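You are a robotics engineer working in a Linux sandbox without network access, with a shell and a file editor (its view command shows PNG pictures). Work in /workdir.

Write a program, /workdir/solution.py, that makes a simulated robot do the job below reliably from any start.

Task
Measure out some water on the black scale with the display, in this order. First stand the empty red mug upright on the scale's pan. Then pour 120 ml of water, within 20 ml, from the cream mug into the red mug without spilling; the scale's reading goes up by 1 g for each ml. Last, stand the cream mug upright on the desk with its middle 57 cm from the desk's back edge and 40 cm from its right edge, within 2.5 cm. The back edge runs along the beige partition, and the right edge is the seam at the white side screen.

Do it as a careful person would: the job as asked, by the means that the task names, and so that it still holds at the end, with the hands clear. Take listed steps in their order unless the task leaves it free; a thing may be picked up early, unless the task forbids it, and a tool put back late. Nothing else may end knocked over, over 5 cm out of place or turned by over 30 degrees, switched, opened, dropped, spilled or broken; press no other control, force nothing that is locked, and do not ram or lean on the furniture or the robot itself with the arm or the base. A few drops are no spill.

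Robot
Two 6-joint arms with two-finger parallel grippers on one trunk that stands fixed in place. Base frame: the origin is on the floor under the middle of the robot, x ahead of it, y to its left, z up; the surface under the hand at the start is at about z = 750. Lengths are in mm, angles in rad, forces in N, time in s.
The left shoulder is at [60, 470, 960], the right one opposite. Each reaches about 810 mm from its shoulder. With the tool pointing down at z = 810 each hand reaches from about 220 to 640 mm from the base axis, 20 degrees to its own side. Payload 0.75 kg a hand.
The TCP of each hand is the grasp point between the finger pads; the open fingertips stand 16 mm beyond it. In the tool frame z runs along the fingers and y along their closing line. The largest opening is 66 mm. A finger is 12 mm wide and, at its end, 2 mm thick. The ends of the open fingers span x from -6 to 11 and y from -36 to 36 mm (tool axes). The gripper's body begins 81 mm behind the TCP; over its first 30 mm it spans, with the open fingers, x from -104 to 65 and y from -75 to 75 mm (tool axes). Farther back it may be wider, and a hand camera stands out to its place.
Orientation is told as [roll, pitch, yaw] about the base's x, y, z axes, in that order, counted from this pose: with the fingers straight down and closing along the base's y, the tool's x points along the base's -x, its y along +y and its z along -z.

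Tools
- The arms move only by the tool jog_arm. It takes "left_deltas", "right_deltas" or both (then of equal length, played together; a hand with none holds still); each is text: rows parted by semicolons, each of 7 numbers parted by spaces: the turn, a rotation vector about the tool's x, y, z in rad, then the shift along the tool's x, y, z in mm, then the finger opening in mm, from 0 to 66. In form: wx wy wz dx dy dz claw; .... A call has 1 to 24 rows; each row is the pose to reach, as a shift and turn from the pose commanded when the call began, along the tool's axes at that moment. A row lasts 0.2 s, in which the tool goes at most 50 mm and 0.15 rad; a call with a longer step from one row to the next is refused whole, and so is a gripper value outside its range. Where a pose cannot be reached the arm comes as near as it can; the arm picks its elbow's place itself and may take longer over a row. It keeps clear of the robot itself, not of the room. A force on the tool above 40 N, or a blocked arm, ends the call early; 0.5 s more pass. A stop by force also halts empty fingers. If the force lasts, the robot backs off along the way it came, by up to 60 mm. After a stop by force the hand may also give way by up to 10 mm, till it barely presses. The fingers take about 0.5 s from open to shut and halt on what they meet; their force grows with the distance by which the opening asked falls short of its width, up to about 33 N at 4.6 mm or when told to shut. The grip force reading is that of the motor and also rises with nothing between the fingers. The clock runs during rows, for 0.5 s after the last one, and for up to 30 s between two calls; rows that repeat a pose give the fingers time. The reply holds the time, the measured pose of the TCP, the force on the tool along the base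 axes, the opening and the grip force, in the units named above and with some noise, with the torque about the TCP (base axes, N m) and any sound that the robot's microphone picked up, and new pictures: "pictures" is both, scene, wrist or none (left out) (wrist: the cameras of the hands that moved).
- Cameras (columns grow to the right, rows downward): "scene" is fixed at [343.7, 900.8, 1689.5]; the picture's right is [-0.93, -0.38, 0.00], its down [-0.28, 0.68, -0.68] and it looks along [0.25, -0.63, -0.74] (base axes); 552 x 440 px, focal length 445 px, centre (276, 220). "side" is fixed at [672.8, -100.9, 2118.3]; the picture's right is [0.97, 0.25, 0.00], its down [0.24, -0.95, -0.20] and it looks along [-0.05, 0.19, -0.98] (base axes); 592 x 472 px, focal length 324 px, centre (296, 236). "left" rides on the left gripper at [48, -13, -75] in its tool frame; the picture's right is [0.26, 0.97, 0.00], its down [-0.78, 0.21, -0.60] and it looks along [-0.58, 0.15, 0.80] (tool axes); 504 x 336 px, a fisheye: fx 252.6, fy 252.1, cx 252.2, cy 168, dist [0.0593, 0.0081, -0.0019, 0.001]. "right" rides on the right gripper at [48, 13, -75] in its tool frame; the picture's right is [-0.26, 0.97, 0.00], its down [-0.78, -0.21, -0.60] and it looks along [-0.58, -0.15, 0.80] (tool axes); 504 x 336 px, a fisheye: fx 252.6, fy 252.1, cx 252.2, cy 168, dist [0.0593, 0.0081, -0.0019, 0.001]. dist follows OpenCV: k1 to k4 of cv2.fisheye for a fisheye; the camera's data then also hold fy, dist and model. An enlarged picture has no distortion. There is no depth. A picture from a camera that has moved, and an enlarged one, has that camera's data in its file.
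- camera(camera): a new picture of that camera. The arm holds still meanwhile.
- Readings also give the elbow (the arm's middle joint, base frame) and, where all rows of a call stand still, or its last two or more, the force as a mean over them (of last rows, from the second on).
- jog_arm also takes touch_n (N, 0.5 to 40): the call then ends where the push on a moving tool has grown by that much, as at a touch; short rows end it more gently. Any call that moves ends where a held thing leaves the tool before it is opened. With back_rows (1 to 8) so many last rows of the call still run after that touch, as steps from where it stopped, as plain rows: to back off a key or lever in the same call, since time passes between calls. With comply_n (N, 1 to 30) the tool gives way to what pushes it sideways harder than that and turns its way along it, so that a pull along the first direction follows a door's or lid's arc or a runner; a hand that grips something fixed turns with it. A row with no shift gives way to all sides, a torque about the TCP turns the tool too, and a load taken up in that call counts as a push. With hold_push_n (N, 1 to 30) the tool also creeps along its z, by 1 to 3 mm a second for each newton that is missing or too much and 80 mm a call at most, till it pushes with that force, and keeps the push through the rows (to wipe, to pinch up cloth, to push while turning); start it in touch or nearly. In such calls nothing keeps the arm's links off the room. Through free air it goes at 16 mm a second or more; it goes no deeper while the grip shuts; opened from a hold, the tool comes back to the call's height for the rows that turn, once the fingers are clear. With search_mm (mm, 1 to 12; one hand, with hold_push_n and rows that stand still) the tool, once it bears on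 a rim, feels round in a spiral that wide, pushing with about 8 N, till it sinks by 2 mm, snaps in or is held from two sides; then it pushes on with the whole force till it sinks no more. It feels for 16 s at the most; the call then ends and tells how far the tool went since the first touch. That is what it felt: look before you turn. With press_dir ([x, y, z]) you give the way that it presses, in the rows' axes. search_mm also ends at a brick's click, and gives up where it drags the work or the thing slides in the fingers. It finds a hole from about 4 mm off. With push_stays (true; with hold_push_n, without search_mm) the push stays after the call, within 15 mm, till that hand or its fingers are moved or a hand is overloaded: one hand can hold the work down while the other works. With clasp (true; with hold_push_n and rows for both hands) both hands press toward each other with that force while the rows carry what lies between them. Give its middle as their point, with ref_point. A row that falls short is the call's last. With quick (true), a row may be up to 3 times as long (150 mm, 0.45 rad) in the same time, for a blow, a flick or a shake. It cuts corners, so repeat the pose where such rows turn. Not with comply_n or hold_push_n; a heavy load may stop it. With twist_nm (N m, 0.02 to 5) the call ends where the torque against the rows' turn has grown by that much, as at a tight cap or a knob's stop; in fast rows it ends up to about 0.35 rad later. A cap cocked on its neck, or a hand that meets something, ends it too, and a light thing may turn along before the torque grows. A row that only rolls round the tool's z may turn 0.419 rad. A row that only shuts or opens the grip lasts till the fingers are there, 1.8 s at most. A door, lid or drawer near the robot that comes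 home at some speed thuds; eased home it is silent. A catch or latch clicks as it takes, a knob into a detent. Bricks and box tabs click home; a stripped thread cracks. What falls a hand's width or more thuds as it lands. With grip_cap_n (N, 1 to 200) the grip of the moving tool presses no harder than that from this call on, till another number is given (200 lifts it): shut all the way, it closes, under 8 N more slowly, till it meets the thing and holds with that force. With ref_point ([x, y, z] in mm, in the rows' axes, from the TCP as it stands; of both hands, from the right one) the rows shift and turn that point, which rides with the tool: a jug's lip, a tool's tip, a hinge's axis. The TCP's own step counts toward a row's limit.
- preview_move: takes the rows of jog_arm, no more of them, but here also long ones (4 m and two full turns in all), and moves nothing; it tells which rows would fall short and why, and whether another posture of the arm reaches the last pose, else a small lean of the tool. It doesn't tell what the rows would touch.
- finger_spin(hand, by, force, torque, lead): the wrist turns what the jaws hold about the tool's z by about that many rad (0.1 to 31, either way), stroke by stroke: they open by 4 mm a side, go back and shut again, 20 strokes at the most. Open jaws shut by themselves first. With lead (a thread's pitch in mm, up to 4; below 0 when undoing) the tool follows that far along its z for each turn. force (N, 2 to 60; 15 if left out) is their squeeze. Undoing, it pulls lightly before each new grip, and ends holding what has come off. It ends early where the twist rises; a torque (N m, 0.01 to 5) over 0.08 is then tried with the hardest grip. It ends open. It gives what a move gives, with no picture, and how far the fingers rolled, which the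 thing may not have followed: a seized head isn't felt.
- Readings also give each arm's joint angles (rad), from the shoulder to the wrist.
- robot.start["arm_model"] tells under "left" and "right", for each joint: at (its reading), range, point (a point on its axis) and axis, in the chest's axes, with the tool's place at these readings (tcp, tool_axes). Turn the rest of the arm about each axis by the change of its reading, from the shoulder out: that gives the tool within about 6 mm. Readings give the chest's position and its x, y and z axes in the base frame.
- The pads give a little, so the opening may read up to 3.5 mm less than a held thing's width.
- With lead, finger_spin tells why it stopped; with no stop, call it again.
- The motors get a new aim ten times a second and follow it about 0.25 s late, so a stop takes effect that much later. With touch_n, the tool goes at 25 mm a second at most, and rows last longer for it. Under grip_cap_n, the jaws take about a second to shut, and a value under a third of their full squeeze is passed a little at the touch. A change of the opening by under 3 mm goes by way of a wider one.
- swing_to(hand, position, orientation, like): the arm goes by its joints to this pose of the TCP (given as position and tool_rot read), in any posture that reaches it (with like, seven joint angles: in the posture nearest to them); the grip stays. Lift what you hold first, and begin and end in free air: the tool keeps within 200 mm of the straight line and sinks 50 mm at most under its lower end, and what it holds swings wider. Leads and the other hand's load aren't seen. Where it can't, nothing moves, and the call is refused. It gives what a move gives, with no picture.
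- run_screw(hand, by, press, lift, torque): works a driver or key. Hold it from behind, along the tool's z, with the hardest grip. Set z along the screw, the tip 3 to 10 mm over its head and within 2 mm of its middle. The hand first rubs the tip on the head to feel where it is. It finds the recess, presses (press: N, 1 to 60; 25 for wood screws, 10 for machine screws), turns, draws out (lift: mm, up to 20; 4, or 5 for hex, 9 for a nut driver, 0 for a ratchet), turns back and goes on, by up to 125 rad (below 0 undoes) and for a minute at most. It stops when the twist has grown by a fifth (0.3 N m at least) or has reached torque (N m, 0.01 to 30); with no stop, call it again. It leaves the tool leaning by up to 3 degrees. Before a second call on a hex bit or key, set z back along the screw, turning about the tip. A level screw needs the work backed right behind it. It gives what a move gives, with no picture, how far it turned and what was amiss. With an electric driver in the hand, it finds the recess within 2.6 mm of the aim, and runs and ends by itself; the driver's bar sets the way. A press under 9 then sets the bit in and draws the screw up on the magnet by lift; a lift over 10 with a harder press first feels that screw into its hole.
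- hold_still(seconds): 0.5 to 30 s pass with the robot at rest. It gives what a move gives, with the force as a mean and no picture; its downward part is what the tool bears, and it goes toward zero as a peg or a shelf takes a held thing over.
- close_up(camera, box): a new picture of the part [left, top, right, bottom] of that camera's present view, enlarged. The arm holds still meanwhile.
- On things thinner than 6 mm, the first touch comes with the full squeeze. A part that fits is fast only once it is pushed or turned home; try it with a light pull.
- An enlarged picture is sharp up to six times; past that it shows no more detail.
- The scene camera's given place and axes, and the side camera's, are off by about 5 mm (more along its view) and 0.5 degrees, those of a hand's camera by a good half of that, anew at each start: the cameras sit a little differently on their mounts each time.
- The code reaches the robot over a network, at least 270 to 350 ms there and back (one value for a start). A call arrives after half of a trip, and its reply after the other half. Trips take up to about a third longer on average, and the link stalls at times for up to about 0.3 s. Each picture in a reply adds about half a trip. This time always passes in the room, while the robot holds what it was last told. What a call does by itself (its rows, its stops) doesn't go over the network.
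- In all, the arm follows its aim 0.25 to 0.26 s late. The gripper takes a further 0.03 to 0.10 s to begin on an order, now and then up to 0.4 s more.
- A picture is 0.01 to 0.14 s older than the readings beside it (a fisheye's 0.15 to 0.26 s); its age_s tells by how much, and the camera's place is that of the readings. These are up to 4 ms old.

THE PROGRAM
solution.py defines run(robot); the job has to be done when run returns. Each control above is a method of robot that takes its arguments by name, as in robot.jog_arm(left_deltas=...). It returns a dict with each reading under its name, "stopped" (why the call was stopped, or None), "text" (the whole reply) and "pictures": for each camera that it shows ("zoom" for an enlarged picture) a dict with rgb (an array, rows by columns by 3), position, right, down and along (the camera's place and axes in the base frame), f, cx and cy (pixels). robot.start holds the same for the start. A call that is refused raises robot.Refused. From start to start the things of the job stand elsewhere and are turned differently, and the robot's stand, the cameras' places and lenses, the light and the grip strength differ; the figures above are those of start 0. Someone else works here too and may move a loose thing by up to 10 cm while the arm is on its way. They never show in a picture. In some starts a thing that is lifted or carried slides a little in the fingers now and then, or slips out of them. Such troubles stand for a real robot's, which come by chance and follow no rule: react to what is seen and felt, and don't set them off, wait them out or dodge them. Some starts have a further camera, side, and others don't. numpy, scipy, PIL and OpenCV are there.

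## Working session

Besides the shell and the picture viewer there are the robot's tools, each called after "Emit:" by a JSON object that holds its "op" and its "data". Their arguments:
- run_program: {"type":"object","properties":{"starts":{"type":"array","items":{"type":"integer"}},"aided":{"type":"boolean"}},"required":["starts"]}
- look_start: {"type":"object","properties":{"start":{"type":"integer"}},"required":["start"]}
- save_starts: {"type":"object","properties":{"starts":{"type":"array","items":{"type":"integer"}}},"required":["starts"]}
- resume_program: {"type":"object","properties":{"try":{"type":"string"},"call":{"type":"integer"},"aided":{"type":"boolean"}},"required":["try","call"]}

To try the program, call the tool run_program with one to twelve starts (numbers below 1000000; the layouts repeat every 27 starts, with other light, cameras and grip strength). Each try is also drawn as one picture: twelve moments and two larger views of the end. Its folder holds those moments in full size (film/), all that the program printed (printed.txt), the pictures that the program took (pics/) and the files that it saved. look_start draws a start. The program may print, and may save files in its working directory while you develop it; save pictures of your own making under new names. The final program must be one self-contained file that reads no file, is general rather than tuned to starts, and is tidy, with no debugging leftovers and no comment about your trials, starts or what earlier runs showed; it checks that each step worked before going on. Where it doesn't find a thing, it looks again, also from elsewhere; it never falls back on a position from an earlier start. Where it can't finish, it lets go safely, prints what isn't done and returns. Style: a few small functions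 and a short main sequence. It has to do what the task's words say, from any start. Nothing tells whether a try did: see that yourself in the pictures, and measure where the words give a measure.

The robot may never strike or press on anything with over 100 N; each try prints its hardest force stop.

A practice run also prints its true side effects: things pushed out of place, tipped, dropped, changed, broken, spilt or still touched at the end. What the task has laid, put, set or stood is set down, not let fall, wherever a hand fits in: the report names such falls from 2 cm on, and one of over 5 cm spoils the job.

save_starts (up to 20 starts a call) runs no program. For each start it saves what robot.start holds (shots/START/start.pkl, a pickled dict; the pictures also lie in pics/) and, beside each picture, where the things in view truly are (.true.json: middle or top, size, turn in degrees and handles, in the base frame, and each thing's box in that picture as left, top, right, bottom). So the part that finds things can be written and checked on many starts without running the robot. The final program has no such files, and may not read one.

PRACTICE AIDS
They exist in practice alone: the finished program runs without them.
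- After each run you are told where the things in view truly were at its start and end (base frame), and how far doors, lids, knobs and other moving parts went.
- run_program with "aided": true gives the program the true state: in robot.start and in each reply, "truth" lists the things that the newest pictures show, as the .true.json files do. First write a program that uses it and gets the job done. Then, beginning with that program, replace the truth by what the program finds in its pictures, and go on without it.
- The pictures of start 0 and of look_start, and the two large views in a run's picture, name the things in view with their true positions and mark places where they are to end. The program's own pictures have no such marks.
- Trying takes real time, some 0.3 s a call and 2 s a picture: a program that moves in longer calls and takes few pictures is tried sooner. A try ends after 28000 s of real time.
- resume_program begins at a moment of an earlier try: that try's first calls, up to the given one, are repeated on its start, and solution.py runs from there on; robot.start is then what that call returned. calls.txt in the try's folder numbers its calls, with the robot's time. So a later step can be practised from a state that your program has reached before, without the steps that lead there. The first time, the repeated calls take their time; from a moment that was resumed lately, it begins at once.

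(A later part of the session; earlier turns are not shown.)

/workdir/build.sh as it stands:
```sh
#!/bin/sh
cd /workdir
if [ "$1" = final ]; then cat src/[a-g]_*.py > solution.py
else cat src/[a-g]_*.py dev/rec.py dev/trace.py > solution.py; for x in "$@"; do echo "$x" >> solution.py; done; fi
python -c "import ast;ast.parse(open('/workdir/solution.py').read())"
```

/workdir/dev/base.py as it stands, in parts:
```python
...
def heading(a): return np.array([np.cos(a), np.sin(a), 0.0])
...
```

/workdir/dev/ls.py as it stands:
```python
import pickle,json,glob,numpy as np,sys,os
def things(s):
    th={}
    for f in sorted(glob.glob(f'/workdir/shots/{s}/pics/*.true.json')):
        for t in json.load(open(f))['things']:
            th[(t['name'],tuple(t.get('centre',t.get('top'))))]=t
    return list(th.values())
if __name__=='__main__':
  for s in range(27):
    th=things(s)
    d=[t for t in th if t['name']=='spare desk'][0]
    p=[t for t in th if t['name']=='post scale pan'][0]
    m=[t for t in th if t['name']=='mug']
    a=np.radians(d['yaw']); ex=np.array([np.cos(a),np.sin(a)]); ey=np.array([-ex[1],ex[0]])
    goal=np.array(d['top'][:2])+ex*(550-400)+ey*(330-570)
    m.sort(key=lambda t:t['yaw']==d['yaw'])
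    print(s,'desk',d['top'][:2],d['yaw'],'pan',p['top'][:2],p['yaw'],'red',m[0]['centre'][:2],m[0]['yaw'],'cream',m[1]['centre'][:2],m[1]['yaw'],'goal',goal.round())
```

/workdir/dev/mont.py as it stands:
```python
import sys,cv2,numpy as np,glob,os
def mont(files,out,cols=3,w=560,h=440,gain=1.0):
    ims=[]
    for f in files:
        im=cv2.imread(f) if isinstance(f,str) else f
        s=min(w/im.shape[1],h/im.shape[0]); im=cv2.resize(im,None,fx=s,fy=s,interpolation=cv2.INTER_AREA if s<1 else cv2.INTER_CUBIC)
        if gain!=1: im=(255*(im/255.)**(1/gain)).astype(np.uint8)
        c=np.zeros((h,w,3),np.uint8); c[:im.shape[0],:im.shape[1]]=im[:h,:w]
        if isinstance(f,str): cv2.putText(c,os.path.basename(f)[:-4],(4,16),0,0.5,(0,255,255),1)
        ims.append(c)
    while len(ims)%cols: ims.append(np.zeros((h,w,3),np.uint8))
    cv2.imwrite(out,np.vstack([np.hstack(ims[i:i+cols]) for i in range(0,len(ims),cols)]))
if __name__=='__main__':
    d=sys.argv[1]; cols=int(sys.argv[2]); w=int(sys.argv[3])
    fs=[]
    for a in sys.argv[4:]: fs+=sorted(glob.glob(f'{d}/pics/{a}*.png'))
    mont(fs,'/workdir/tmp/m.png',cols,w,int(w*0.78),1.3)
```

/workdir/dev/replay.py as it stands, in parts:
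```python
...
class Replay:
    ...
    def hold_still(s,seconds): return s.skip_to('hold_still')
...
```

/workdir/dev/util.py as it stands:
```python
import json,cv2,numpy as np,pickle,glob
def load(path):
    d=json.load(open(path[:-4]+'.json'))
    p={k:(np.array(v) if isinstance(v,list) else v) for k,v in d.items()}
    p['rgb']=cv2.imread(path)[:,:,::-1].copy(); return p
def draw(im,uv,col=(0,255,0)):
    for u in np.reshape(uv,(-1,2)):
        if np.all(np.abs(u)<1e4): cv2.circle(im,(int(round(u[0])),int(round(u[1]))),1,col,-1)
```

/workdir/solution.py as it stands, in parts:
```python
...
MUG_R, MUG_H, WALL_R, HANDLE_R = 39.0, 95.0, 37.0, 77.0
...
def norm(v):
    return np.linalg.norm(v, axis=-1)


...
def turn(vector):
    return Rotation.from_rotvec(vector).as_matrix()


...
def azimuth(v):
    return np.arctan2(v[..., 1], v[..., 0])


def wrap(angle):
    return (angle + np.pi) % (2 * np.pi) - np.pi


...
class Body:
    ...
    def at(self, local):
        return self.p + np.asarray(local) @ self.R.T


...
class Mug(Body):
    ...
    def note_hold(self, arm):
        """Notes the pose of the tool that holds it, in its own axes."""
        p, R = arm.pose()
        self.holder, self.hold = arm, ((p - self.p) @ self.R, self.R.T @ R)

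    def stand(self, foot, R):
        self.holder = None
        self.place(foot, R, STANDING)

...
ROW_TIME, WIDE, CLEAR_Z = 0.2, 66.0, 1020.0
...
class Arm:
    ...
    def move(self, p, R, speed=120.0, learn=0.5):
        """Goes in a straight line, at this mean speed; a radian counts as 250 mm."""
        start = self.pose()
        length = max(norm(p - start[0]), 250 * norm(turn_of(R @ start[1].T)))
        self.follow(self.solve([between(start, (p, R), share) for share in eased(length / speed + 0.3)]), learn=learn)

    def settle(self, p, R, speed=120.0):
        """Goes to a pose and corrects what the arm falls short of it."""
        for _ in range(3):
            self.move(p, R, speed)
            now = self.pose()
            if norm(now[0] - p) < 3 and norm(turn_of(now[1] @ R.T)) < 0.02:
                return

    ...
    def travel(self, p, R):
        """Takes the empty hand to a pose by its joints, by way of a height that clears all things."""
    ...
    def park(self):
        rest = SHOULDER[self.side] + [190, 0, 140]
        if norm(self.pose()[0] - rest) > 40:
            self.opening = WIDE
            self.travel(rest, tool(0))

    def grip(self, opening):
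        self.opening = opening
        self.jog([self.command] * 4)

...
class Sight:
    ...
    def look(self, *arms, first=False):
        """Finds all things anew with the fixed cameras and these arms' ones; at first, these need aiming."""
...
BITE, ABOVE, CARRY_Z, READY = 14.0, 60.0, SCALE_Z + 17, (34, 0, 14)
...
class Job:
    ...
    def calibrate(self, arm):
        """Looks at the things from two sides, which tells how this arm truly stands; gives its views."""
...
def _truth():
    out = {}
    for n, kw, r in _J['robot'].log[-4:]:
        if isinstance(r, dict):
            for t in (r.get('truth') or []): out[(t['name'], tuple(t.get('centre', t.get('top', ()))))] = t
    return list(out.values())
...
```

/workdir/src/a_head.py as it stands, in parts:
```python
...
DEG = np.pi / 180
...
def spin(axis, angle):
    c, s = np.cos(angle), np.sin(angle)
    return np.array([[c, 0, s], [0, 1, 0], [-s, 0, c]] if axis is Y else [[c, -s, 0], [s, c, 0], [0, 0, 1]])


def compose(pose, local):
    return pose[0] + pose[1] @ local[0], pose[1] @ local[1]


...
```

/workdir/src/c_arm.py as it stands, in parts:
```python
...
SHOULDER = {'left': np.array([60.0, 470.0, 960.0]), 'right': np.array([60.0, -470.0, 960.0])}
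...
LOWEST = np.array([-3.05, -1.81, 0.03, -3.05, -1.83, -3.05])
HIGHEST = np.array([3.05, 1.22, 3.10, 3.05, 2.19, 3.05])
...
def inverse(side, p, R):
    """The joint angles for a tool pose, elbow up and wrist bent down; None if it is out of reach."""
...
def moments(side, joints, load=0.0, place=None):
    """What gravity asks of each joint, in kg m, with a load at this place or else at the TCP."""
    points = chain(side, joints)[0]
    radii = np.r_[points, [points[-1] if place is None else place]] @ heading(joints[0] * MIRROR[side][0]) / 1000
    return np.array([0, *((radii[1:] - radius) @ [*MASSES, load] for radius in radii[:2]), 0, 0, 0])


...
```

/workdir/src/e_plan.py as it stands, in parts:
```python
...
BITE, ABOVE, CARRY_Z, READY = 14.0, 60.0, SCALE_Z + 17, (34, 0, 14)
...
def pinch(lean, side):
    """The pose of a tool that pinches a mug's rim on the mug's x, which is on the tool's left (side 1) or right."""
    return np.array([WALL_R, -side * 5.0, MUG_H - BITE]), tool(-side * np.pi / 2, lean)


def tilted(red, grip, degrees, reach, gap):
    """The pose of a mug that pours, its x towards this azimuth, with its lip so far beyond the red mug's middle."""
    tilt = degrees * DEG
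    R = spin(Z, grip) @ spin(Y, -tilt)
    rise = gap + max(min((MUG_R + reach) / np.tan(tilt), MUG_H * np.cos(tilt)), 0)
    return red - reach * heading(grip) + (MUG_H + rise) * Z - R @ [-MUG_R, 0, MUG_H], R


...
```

```bash
cd /workdir/dev && cat > t9.py <<'E'
from replay import *
np.set_printoptions(precision=2,suppress=True,linewidth=200)
for r in (630,660):
  red=SHOULDER['left']*[1,1,0]+r*heading(-37*DEG)+768*Z
  for lean in (0,15,25,35,45):
    out=[]
    for delta in (0,20,40,60,90):
        best=(9,)
        for side in (1,-1):
          for g in np.arange(-180,180,5):
            hold=compose((np.zeros(3),spin(Z,side*delta*DEG)),pinch(lean*DEG,side)); Ms=[];E=[]
            for row in (READY,(50,5,10),(66,5,10),(75,12,10)):
                pose=tilted(red,g*DEG,*row); q=inverse('left',*compose(pose,hold))
                if q is None or (q<LOWEST).any() or (q>HIGHEST).any() or q[4]<.25: Ms=[9];break
                Ms.append(moments('left',q,0.43,pose[0]+pose[1][:,2]*47)[1]); E.append(q[2])
            if max(Ms)<best[0]: best=(max(Ms),side,g+37,min(E))
        out.append(f'δ{delta}: '+(f'{best[0]:.2f} s{best[1]} g{best[2]} e{best[3]:.2f}' if best[0]<9 else '-'))
    print(r,lean,' | '.join(out))
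E
python t9.py
```

```text
630 0 δ0: - | δ20: - | δ40: 1.41 s1 g37 e0.25 | δ60: 1.37 s-1 g-53 e0.52 | δ90: 1.33 s1 g52 e0.77
630 15 δ0: 1.37 s-1 g-78 e0.46 | δ20: 1.33 s-1 g-73 e0.75 | δ40: 1.31 s-1 g-63 e0.93 | δ60: 1.30 s1 g52 e1.06 | δ90: 1.29 s-1 g-33 e1.18
630 25 δ0: 1.31 s-1 g-83 e0.89 | δ20: 1.28 s-1 g-78 e1.04 | δ40: 1.27 s1 g67 e1.16 | δ60: 1.26 s1 g52 e1.26 | δ90: 1.27 s-1 g-28 e1.34
630 35 δ0: 1.26 s-1 g-83 e1.15 | δ20: 1.24 s-1 g-78 e1.27 | δ40: 1.24 s-1 g-68 e1.34 | δ60: 1.24 s-1 g-53 e1.40 | δ90: 1.25 s1 g27 e1.45
630 45 δ0: 1.23 s-1 g-83 e1.34 | δ20: 1.21 s1 g77 e1.45 | δ40: 1.22 s1 g67 e1.49 | δ60: 1.23 s-1 g-48 e1.52 | δ90: 1.27 s-1 g-23 e1.47
660 0 δ0: - | δ20: - | δ40: - | δ60: - | δ90: 1.42 s1 g42 e0.29
660 15 δ0: - | δ20: 1.42 s-1 g-58 e0.31 | δ40: 1.39 s1 g62 e0.60 | δ60: 1.37 s1 g52 e0.79 | δ90: 1.36 s-1 g-33 e0.95
660 25 δ0: 1.39 s1 g87 e0.47 | δ20: 1.36 s-1 g-78 e0.77 | δ40: 1.35 s1 g67 e0.93 | δ60: 1.34 s1 g52 e1.05 | δ90: 1.34 s-1 g-28 e1.15
660 35 δ0: 1.34 s-1 g-83 e0.92 | δ20: 1.32 s-1 g-78 e1.07 | δ40: 1.31 s-1 g-68 e1.15 | δ60: 1.31 s-1 g-53 e1.22 | δ90: 1.32 s1 g27 e1.27
660 45 δ0: 1.30 s-1 g-83 e1.15 | δ20: 1.28 s-1 g-78 e1.27 | δ40: 1.29 s-1 g-68 e1.31 | δ60: 1.30 s-1 g-48 e1.36 | δ90: 1.33 s-1 g-23 e1.30
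```

```bash
cd /workdir/dev && cat > t10.py <<'E'
from replay import *
ims=[]
for r in ('022_start24','022_start5'):
    log=pickle.load(open(f'/workdir/runs/{r}/log.pkl','rb')); n=0; last=None; held=False
    for i,(name,kw,rep) in enumerate(log):
        if name=='jog_arm':
            g=rep['right_opening']
            if g<25 and not held:
                held=True; n+=1; k=0; print(r,n,i,'tcp',rep['right_position'],g,'mug before',last['centre'],last['yaw'])
            if g>25: held=False
        if isinstance(rep,dict) and rep.get('truth'):
            ms=[t for t in rep['truth'] if t['name']=='mug' and t['centre'][1]<90]
            if ms: last=ms[0]
        if held and n<=2 and name=='camera' and k<1:
            k+=1; print('   after',last['centre'],last['yaw'],last['tilt'],last['handles'])
            ims+= [list(log[j][2]['pictures'].values())[0]['rgb'][:,:,::-1].copy() for j in (i,i-3)]
mont(ims,'/workdir/tmp/m.png',4,420,330,1.5)
E
python t10.py
```

```text
022_start24 1 27 tcp [364.4, -19.4, 785.9] 14.3 mug before [363.0, 9.0, 797.0] -90.0
   after [362.0, 18.0, 812.0] -90.0 20 [[363.0, -29.0, 837.0]]
022_start24 2 67 tcp [367.2, -13.8, 789.2] 9.7 mug before [368.0, 16.0, 797.0] -91.0
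   after [366.0, 18.0, 823.0] -89.0 0 [[367.0, -36.0, 830.0]]
022_start24 3 107 tcp [338.1, 64.3, 828.9] 11.3 mug before [368.0, 20.0, 797.0] -90.0
022_start5 1 27 tcp [344.9, -6.5, 789.4] 13.8 mug before [344.0, 32.0, 797.0] -90.0
   after [342.0, 38.0, 813.0] -89.0 22 [[343.0, -9.0, 840.0]]
022_start5 2 67 tcp [343.4, -2.7, 791.9] 13.8 mug before [337.0, 35.0, 797.0] -89.0
   after [337.0, 40.0, 814.0] -85.0 24 [[341.0, -5.0, 843.0]]
022_start5 3 109 tcp [301.4, 76.8, 834.1] 10.2 mug before [333.0, 44.0, 797.0] -86.0
```

View /workdir/tmp/m.png

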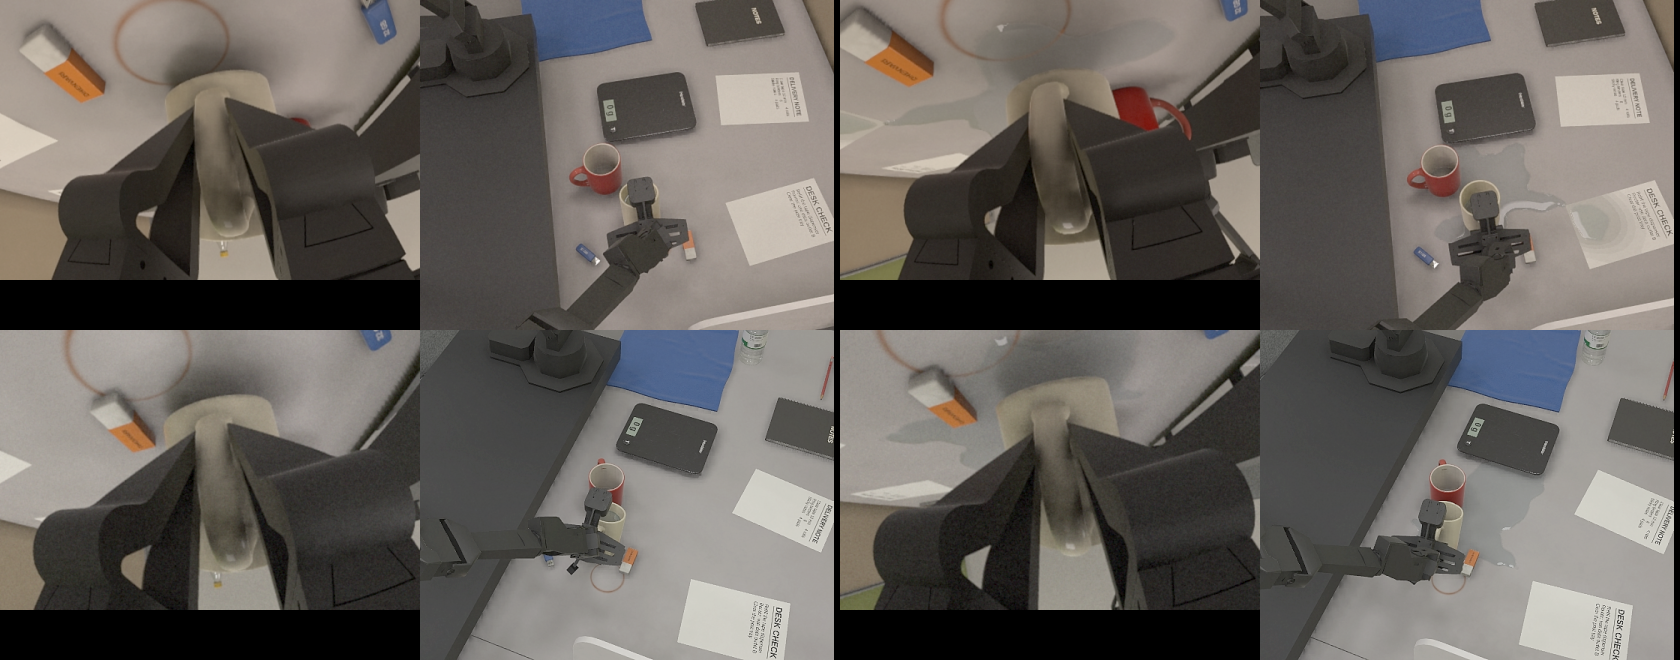

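```bash
cd /workdir && cat > dev/exp_lean.py <<'E'

def _run(robot):
    job = Job(robot); sight, cream = job.sight, job.cream
    arm, other = job.arms
    for a in job.arms: a.park()
    sight.look(first=True); job.calibrate(arm)
    def report(tag):
        sight.look(arm)
        m = min([x for x in _truth() if x['name'] == 'mug'], key=lambda x: norm(cream.at([19, 0, 47.5]) - x['centre']))
        return f"{tag} g{arm.gap} bite {MUG_H - cream.hold[0][2]:.0f} lean {np.arccos(-cream.hold[1][2, 2]) / DEG:.0f} t{m['tilt']} | "
    for lean, bite in CONFIGS:
      out = f'{lean} {bite}: '
      try:
        sight.look(); foot, R0 = cream.p, cream.R
        side = -1; a = wrap(azimuth(foot - SHOULDER['left']) + side * 95 * DEG - azimuth(R0[:, 0]))
        a = np.clip(a, -170 * DEG, -65 * DEG) if a < 0 else np.clip(a, 65 * DEG, 170 * DEG)
        hold = compose((np.zeros(3), spin(Z, a)), (pinch(lean * DEG, side)[0] + (BITE - bite) * Z, pinch(lean * DEG, side)[1]))
        p, R = compose((foot, R0), hold)
        arm.travel(p + 65 * Z, R); sight.look(arm); foot, R0 = cream.p, cream.R
        p, R = compose((foot, R0), hold)
        arm.opening = 36
        arm.settle(p + 45 * Z, R); arm.move(p, R, speed=60, learn=0); arm.grip(0)
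        cream.note_hold(arm); out += f"N{robot.log[-1][2]['left_grip_force']} g{arm.gap} | "
        arm.load = 0.55
        arm.move(p + 35 * Z, R, speed=50); out += report('up')
        axis = heading(a - side * DELTA * DEG - np.pi / 2)
        arm.move(*compose((foot + 60 * Z, R0 @ turn(axis * 36 * DEG)), cream.hold), speed=60)
        robot.hold_still(seconds=20); out += report('tilt')
        arm.move(*compose((foot + 30 * Z, R0), cream.hold), speed=60); robot.hold_still(seconds=10); out += report('back')
        arm.settle(*compose((foot + 12 * Z, R0), cream.hold), speed=50)
        for load in (arm.load, 0.0):
            arm.load = load
            arm.move(*compose((foot - 2 * Z, R0), cream.hold), speed=25, learn=0)
      except Mishap as e: out += str(e)[:90]
      print(out)
      arm.load = 0; cream.stand(foot, R0); arm.grip(36)
      p, R = arm.pose(); arm.move(p + 60 * Z, R); arm.grip(WIDE)
DELTA = 30
CONFIGS = [(45, 14), (45, 22), (35, 14), (55, 20), (55, 12), (35, 24), (20, 20)]
E
./build.sh && cat dev/exp_lean.py >> solution.py; cd dev; python - <<'E'
from replay import *
for side in (1,-1):
    p,R=pinch(40*DEG,side); print(side,p,R[:,2])
E
```

```text
1 [37. -5. 81.] [ 0.  -0.6 -0.8]
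-1 [37.  5. 81.] [ 0.   0.6 -0.8]
```

Emit:
{"op": "run_program", "data": {"starts": [5,11,24,25], "aided": true}}

```text
start 5: the program ran to its end; ended at 640 s after 266 calls; force stops 0; side effects: none; picture: runs/023_start5/film.png
truly, at the start (base frame, mm): mug middle [296.0, 177.0, 797.0], turned 122.0 degrees; post scale pan top [398.0, 390.0, 768.0], turned -90.0 degrees; mug middle [344.0, 32.0, 797.0], turned -90.0 degrees; spare desk top [510.0, 360.0, 750.0], turned -90.0 degrees; front right aerial middle [620.0, -597.0, 820.0], turned to -16.2 degrees (shut 0.0, open -75.0); network plug middle [626.0, -521.0, 779.0], turned -99.0 degrees; router power plug middle [648.0, -427.0, 777.0], turned -99.0 degrees; sticky note middle [690.0, -484.0, 814.0], turned -88.0 degrees; front left aerial middle [682.0, -346.0, 799.0], turned to 63.7 degrees (shut 0.0, open 75.0); post scale tare button middle [294.0, 335.0, 769.0], slid to -0.0 (shut 0.0, open 2.0); right aerial middle [708.0, -638.0, 824.0], turned to -5.1 degrees (shut 0.0, open -75.0); left aerial middle [753.0, -414.0, 835.0], turned to -11.8 degrees (shut 0.0, open -75.0); post scale middle [380.0, 390.0, 759.0], turned -90.0 degrees; wireless router middle [742.0, -514.0, 782.0], turned -99.0 degrees
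truly, at the end (base frame, mm): mug middle [296.0, 177.0, 797.0], turned 122.0 degrees; post scale pan top [398.0, 390.0, 768.0], turned -90.0 degrees; mug middle [345.0, 21.0, 797.0], turned -100.0 degrees; spare desk top [510.0, 360.0, 750.0], turned -90.0 degrees; usb stick middle [240.0, -20.0, 754.0], turned -50.0 degrees; eraser middle [410.0, 30.0, 756.0], turned -90.0 degrees; post scale tare button middle [294.0, 335.0, 769.0], slid to -0.0 (shut 0.0, open 2.0); memo sheet middle [660.0, -20.0, 750.0], its own corners [[548.0, 43.0, 750.0], [563.0, -105.0, 750.0], [772.0, -83.0, 751.0], [757.0, 65.0, 751.0]], 100% lying open; post scale middle [380.0, 390.0, 759.0], turned -90.0 degrees
truly, parts that move: front right aerial turns from 0 (shut) to -75 (open) degrees: -16.2 at the start, -16.2 to -16.2 on the way, -16.2 at the end; front left aerial turns from 0 (shut) to 75 (open) degrees: 63.7 at the start, 63.7 to 63.7 on the way, 63.7 at the end; post scale tare button slides from 0 (shut) to 2 (open) mm: -0 at the start, -0 to -0 on the way, -0 at the end; right aerial turns from 0 (shut) to -75 (open) degrees: -5.1 at the start, -5.1 to -5.1 on the way, -5.1 at the end; left aerial turns from 0 (shut) to -75 (open) degrees: -11.8 at the start, -11.8 to -11.8 on the way, -11.8 at the end
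45 14: N33.5 g9.9 | up g6.7 bite 8 lean 37 t9 | tilt g6.7 bite 8 lean 38 t36 | back g5.8 bite 5 lean 33 t5 | 
45 22: N33.0 g10.6 | up g7.0 bite 8 lean 37 t9 | tilt g7.0 bite 8 lean 37 t36 | back g7.0 bite 8 lean 36 t2 | 
35 14: N32.6 g7.0 | up g6.1 bite 10 lean 31 t5 | tilt g6.1 bite 9 lean 32 t36 | back g6.1 bite 8 lean 30 t3 | 
55 20: N33.0 g10.6 | up g7.7 bite 1 lean 50 t6 | tilt g7.0 bite -0 lean 49 t37 | back g7.0 bite -0 lean 47 t3 | 
55 12: N33.2 g10.2 | up g7.7 bite 2 lean 49 t7 | tilt g7.4 bite 1 lean 50 t35 | back g7.4 bite 3 lean 48 t3 | 
35 24: N32.8 g9.0 | up g5.8 bite 18 lean 26 t10 | tilt g5.1 bite 14 lean 22 t38 | back g5.1 bite 16 lean 21 t3 | 
20 20: N33.6 g5.1 | up g5.1 bite 19 lean 19 t1 | tilt g5.1 bite 18 lean 20 t35 | back g5.1 bite 19 lean 19 t3 |

start 11: the program ran to its end; ended at 646 s after 262 calls; force stops 0; side effects: none; picture: runs/023_start11/film.png
truly, at the start (base frame, mm): mug middle [215.0, 95.0, 797.0], turned 126.0 degrees; post scale pan top [453.0, 320.0, 768.0], turned -90.0 degrees; mug middle [374.0, 57.0, 797.0], turned -90.0 degrees; spare desk top [510.0, 360.0, 750.0], turned -90.0 degrees; front right aerial middle [620.0, -597.0, 820.0], turned to -16.2 degrees (shut 0.0, open -75.0); network plug middle [626.0, -521.0, 779.0], turned -99.0 degrees; router power plug middle [648.0, -427.0, 777.0], turned -99.0 degrees; sticky note middle [690.0, -484.0, 814.0], turned -88.0 degrees; front left aerial middle [682.0, -346.0, 799.0], turned to 63.7 degrees (shut 0.0, open 75.0); post scale tare button middle [349.0, 265.0, 769.0], slid to -0.0 (shut 0.0, open 2.0); right aerial middle [708.0, -638.0, 824.0], turned to -5.1 degrees (shut 0.0, open -75.0); left aerial middle [753.0, -414.0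, 835.0], turned to -11.8 degrees (shut 0.0, open -75.0); post scale middle [435.0, 320.0, 759.0], turned -90.0 degrees; wireless router middle [742.0, -514.0, 782.0], turned -99.0 degrees
truly, at the end (base frame, mm): mug middle [215.0, 95.0, 797.0], turned 126.0 degrees; post scale pan top [453.0, 320.0, 768.0], turned -90.0 degrees; mug middle [370.0, 49.0, 797.0], turned -121.0 degrees; spare desk top [510.0, 360.0, 750.0], turned -90.0 degrees; usb stick middle [240.0, -20.0, 754.0], turned -50.0 degrees; eraser middle [465.0, -40.0, 756.0], turned -90.0 degrees; post scale tare button middle [349.0, 265.0, 769.0], slid to -0.0 (shut 0.0, open 2.0); post scale middle [435.0, 320.0, 759.0], turned -90.0 degrees; memo sheet middle [660.0, -20.0, 750.0], its own corners [[548.0, 43.0, 750.0], [563.0, -105.0, 750.0], [772.0, -83.0, 751.0], [757.0, 65.0, 751.0]], 100% lying open
truly, parts that move: front right aerial turns from 0 (shut) to -75 (open) degrees: -16.2 at the start, -16.2 to -16.2 on the way, -16.2 at the end; front left aerial turns from 0 (shut) to 75 (open) degrees: 63.7 at the start, 63.7 to 63.7 on the way, 63.7 at the end; post scale tare button slides from 0 (shut) to 2 (open) mm: -0 at the start, -0 to -0 on the way, -0 at the end; right aerial turns from 0 (shut) to -75 (open) degrees: -5.1 at the start, -5.1 to -5.1 on the way, -5.1 at the end; left aerial turns from 0 (shut) to -75 (open) degrees: -11.8 at the start, -11.8 to -11.8 on the way, -11.8 at the end
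45 14: N33.1 g9.3 | up g6.7 bite 9 lean 36 t11 | tilt g6.7 bite 6 lean 37 t36 | back g6.7 bite 11 lean 34 t3 | 
45 22: N33.4 g9.9 | up g7.7 bite 9 lean 38 t8 | tilt g7.7 bite 5 lean 39 t36 | back g7.7 bite 11 lean 36 t3 | 
35 14: N33.3 g7.4 | up g5.4 bite 13 lean 28 t7 | tilt g5.4 bite 13 lean 29 t34 | back g5.4 bite 13 lean 27 t3 | 
55 20: N33.2 g10.6 | up g8.0 bite -1 lean 50 t7 | tilt g7.7 bite -2 lean 50 t35 | back g7.7 bite 1 lean 48 t4 | 
55 12: N32.4 g9.9 | up g8.0 bite -1 lean 51 t5 | tilt g7.7 bite -5 lean 52 t34 | back g7.7 bite -2 lean 50 t4 | 
35 24: N32.9 g9.0 | up g5.4 bite 19 lean 38 t3 | tilt g5.4 bite -11 lean 40 t35 | back g5.4 bite -3 lean 37 t3 | 
20 20: N32.9 g6.1 | up g6.1 bite 20 lean 19 t2 | tilt g6.1 bite 19 lean 20 t35 | back g6.1 bite 19 lean 19 t3 |

start 24: the program ran to its end; ended at 649 s after 262 calls; force stops 0; side effects: none; picture: runs/023_start24/film.png
truly, at the start (base frame, mm): mug middle [280.0, 143.0, 797.0], turned -168.0 degrees; post scale pan top [436.0, 320.0, 768.0], turned -90.0 degrees; mug middle [363.0, 9.0, 797.0], turned -90.0 degrees; spare desk top [510.0, 360.0, 750.0], turned -90.0 degrees; front right aerial middle [620.0, -597.0, 820.0], turned to -16.2 degrees (shut 0.0, open -75.0); network plug middle [626.0, -521.0, 779.0], turned -99.0 degrees; router power plug middle [648.0, -427.0, 777.0], turned -99.0 degrees; sticky note middle [690.0, -484.0, 814.0], turned -88.0 degrees; front left aerial middle [682.0, -346.0, 799.0], turned to 63.7 degrees (shut 0.0, open 75.0); post scale tare button middle [332.0, 265.0, 769.0], slid to -0.0 (shut 0.0, open 2.0); post scale middle [418.0, 320.0, 759.0], turned -90.0 degrees; right aerial middle [708.0, -638.0, 824.0], turned to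 -5.1 degrees (shut 0.0, open -75.0); left aerial middle [753.0, -414.0, 835.0], turned to -11.8 degrees (shut 0.0, open -75.0); wireless router middle [742.0, -514.0, 782.0], turned -99.0 degrees
truly, at the end (base frame, mm): mug middle [280.0, 143.0, 797.0], turned -168.0 degrees; post scale pan top [436.0, 320.0, 768.0], turned -90.0 degrees; mug middle [362.0, 0.0, 797.0], turned -96.0 degrees; spare desk top [510.0, 360.0, 750.0], turned -90.0 degrees; usb stick middle [240.0, -20.0, 754.0], turned -50.0 degrees; eraser middle [448.0, -40.0, 756.0], turned -90.0 degrees; post scale tare button middle [332.0, 265.0, 769.0], slid to -0.0 (shut 0.0, open 2.0); post scale middle [418.0, 320.0, 759.0], turned -90.0 degrees; memo sheet middle [660.0, -20.0, 750.0], its own corners [[548.0, 43.0, 750.0], [563.0, -105.0, 750.0], [772.0, -83.0, 751.0], [757.0, 65.0, 751.0]], 100% lying open
truly, parts that move: front right aerial turns from 0 (shut) to -75 (open) degrees: -16.2 at the start, -16.2 to -16.2 on the way, -16.2 at the end; front left aerial turns from 0 (shut) to 75 (open) degrees: 63.7 at the start, 63.7 to 63.7 on the way, 63.7 at the end; post scale tare button slides from 0 (shut) to 2 (open) mm: -0 at the start, -0 to -0 on the way, -0 at the end; right aerial turns from 0 (shut) to -75 (open) degrees: -5.1 at the start, -5.1 to -5.1 on the way, -5.1 at the end; left aerial turns from 0 (shut) to -75 (open) degrees: -11.8 at the start, -11.8 to -11.8 on the way, -11.8 at the end
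45 14: N33.0 g9.0 | up g6.4 bite 8 lean 38 t8 | tilt g6.4 bite 7 lean 39 t36 | back g6.4 bite 7 lean 37 t3 | 
45 22: N31.9 g9.9 | up g6.9 bite 9 lean 38 t8 | tilt g6.9 bite 8 lean 39 t36 | back g6.9 bite 9 lean 37 t3 | 
35 14: N33.5 g6.4 | up g5.8 bite 12 lean 31 t3 | tilt g5.8 bite 10 lean 33 t34 | back g5.8 bite 11 lean 31 t3 | 
55 20: N33.4 g10.3 | up g7.6 bite 3 lean 49 t7 | tilt g7.6 bite 3 lean 49 t36 | back g7.6 bite 4 lean 48 t3 | 
55 12: N33.2 g9.9 | up g7.1 bite 3 lean 49 t6 | tilt g6.9 bite 2 lean 49 t36 | back g6.9 bite 3 lean 49 t3 | 
35 24: N33.4 g9.2 | up g6.2 bite 19 lean 27 t9 | tilt g6.0 bite 18 lean 26 t36 | back g6.2 bite 18 lean 25 t3 | 
20 20: N32.9 g5.1 | up g5.1 bite 18 lean 19 t1 | tilt g5.1 bite 17 lean 20 t34 | back g5.1 bite 17 lean 19 t3 |

start 25: the program ran to its end; ended at 623 s after 263 calls; force stops 0; side effects: none; picture: runs/023_start25/film.png
truly, at the start (base frame, mm): mug middle [234.0, 198.0, 797.0], turned -47.0 degrees; post scale pan top [447.0, 320.0, 768.0], turned -90.0 degrees; mug middle [406.0, 82.0, 797.0], turned -90.0 degrees; spare desk top [510.0, 360.0, 750.0], turned -90.0 degrees; front right aerial middle [620.0, -597.0, 820.0], turned to -16.2 degrees (shut 0.0, open -75.0); network plug middle [626.0, -521.0, 779.0], turned -99.0 degrees; router power plug middle [648.0, -427.0, 777.0], turned -99.0 degrees; sticky note middle [690.0, -484.0, 814.0], turned -88.0 degrees; front left aerial middle [682.0, -346.0, 799.0], turned to 63.7 degrees (shut 0.0, open 75.0); post scale tare button middle [343.0, 265.0, 769.0], slid to -0.0 (shut 0.0, open 2.0); right aerial middle [708.0, -638.0, 824.0], turned to -5.1 degrees (shut 0.0, open -75.0); left aerial middle [753.0, -414.0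, 835.0], turned to -11.8 degrees (shut 0.0, open -75.0); wireless router middle [742.0, -514.0, 782.0], turned -99.0 degrees; post scale middle [429.0, 320.0, 759.0], turned -90.0 degrees
truly, at the end (base frame, mm): mug middle [234.0, 198.0, 797.0], turned -47.0 degrees; post scale pan top [447.0, 320.0, 768.0], turned -90.0 degrees; mug middle [404.0, 64.0, 797.0], turned -101.0 degrees; spare desk top [510.0, 360.0, 750.0], turned -90.0 degrees; eraser middle [459.0, -40.0, 756.0], turned -90.0 degrees; usb stick middle [240.0, -20.0, 754.0], turned -50.0 degrees; post scale tare button middle [343.0, 265.0, 769.0], slid to -0.0 (shut 0.0, open 2.0); post scale middle [429.0, 320.0, 759.0], turned -90.0 degrees; memo sheet middle [660.0, -20.0, 750.0], its own corners [[548.0, 43.0, 750.0], [563.0, -105.0, 750.0], [772.0, -83.0, 751.0], [757.0, 65.0, 751.0]], 100% lying open; delivery note middle [700.0, 300.0, 750.0], its own corners [[606.0, 388.0, 750.0], [586.0, 241.0, 750.0], [794.0, 212.0, 750.0], [814.0, 359.0, 750.0]], 100% lying open
truly, parts that move: front right aerial turns from 0 (shut) to -75 (open) degrees: -16.2 at the start, -16.2 to -16.2 on the way, -16.2 at the end; front left aerial turns from 0 (shut) to 75 (open) degrees: 63.7 at the start, 63.7 to 63.7 on the way, 63.7 at the end; post scale tare button slides from 0 (shut) to 2 (open) mm: -0 at the start, -0 to -0 on the way, -0 at the end; right aerial turns from 0 (shut) to -75 (open) degrees: -5.1 at the start, -5.1 to -5.1 on the way, -5.1 at the end; left aerial turns from 0 (shut) to -75 (open) degrees: -11.8 at the start, -11.8 to -11.8 on the way, -11.8 at the end
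45 14: N33.4 g9.0 | up g7.6 bite 14 lean 41 t6 | tilt g7.2 bite 12 lean 41 t36 | back g7.2 bite 14 lean 41 t2 | 
45 22: N33.0 g10.4 | up g7.2 bite 14 lean 39 t8 | tilt g7.2 bite 13 lean 39 t36 | back g7.2 bite 14 lean 39 t2 | 
35 14: N33.1 g6.8 | up g6.8 bite 12 lean 34 t3 | tilt g6.8 bite 13 lean 35 t35 | back g6.8 bite 12 lean 34 t2 | 
55 20: N32.9 g10.4 | up g7.9 bite 6 lean 51 t5 | tilt g7.9 bite 5 lean 51 t36 | back g7.9 bite 6 lean 51 t3 | 
55 12: N33.3 g10.1 | up g7.2 bite 5 lean 49 t8 | tilt g6.8 bite 3 lean 49 t35 | back g6.8 bite 5 lean 48 t3 | 
35 24: N33.0 g9.4 | up g7.9 bite 22 lean 31 t5 | tilt g7.6 bite 19 lean 32 t35 | back g7.6 bite 20 lean 29 t3 | 
20 20: N33.3 g5.4 | up g5.4 bite 19 lean 19 t2 | tilt g5.4 bite 16 lean 20 t35 | back g5.4 bite 18 lean 19 t3 |
```

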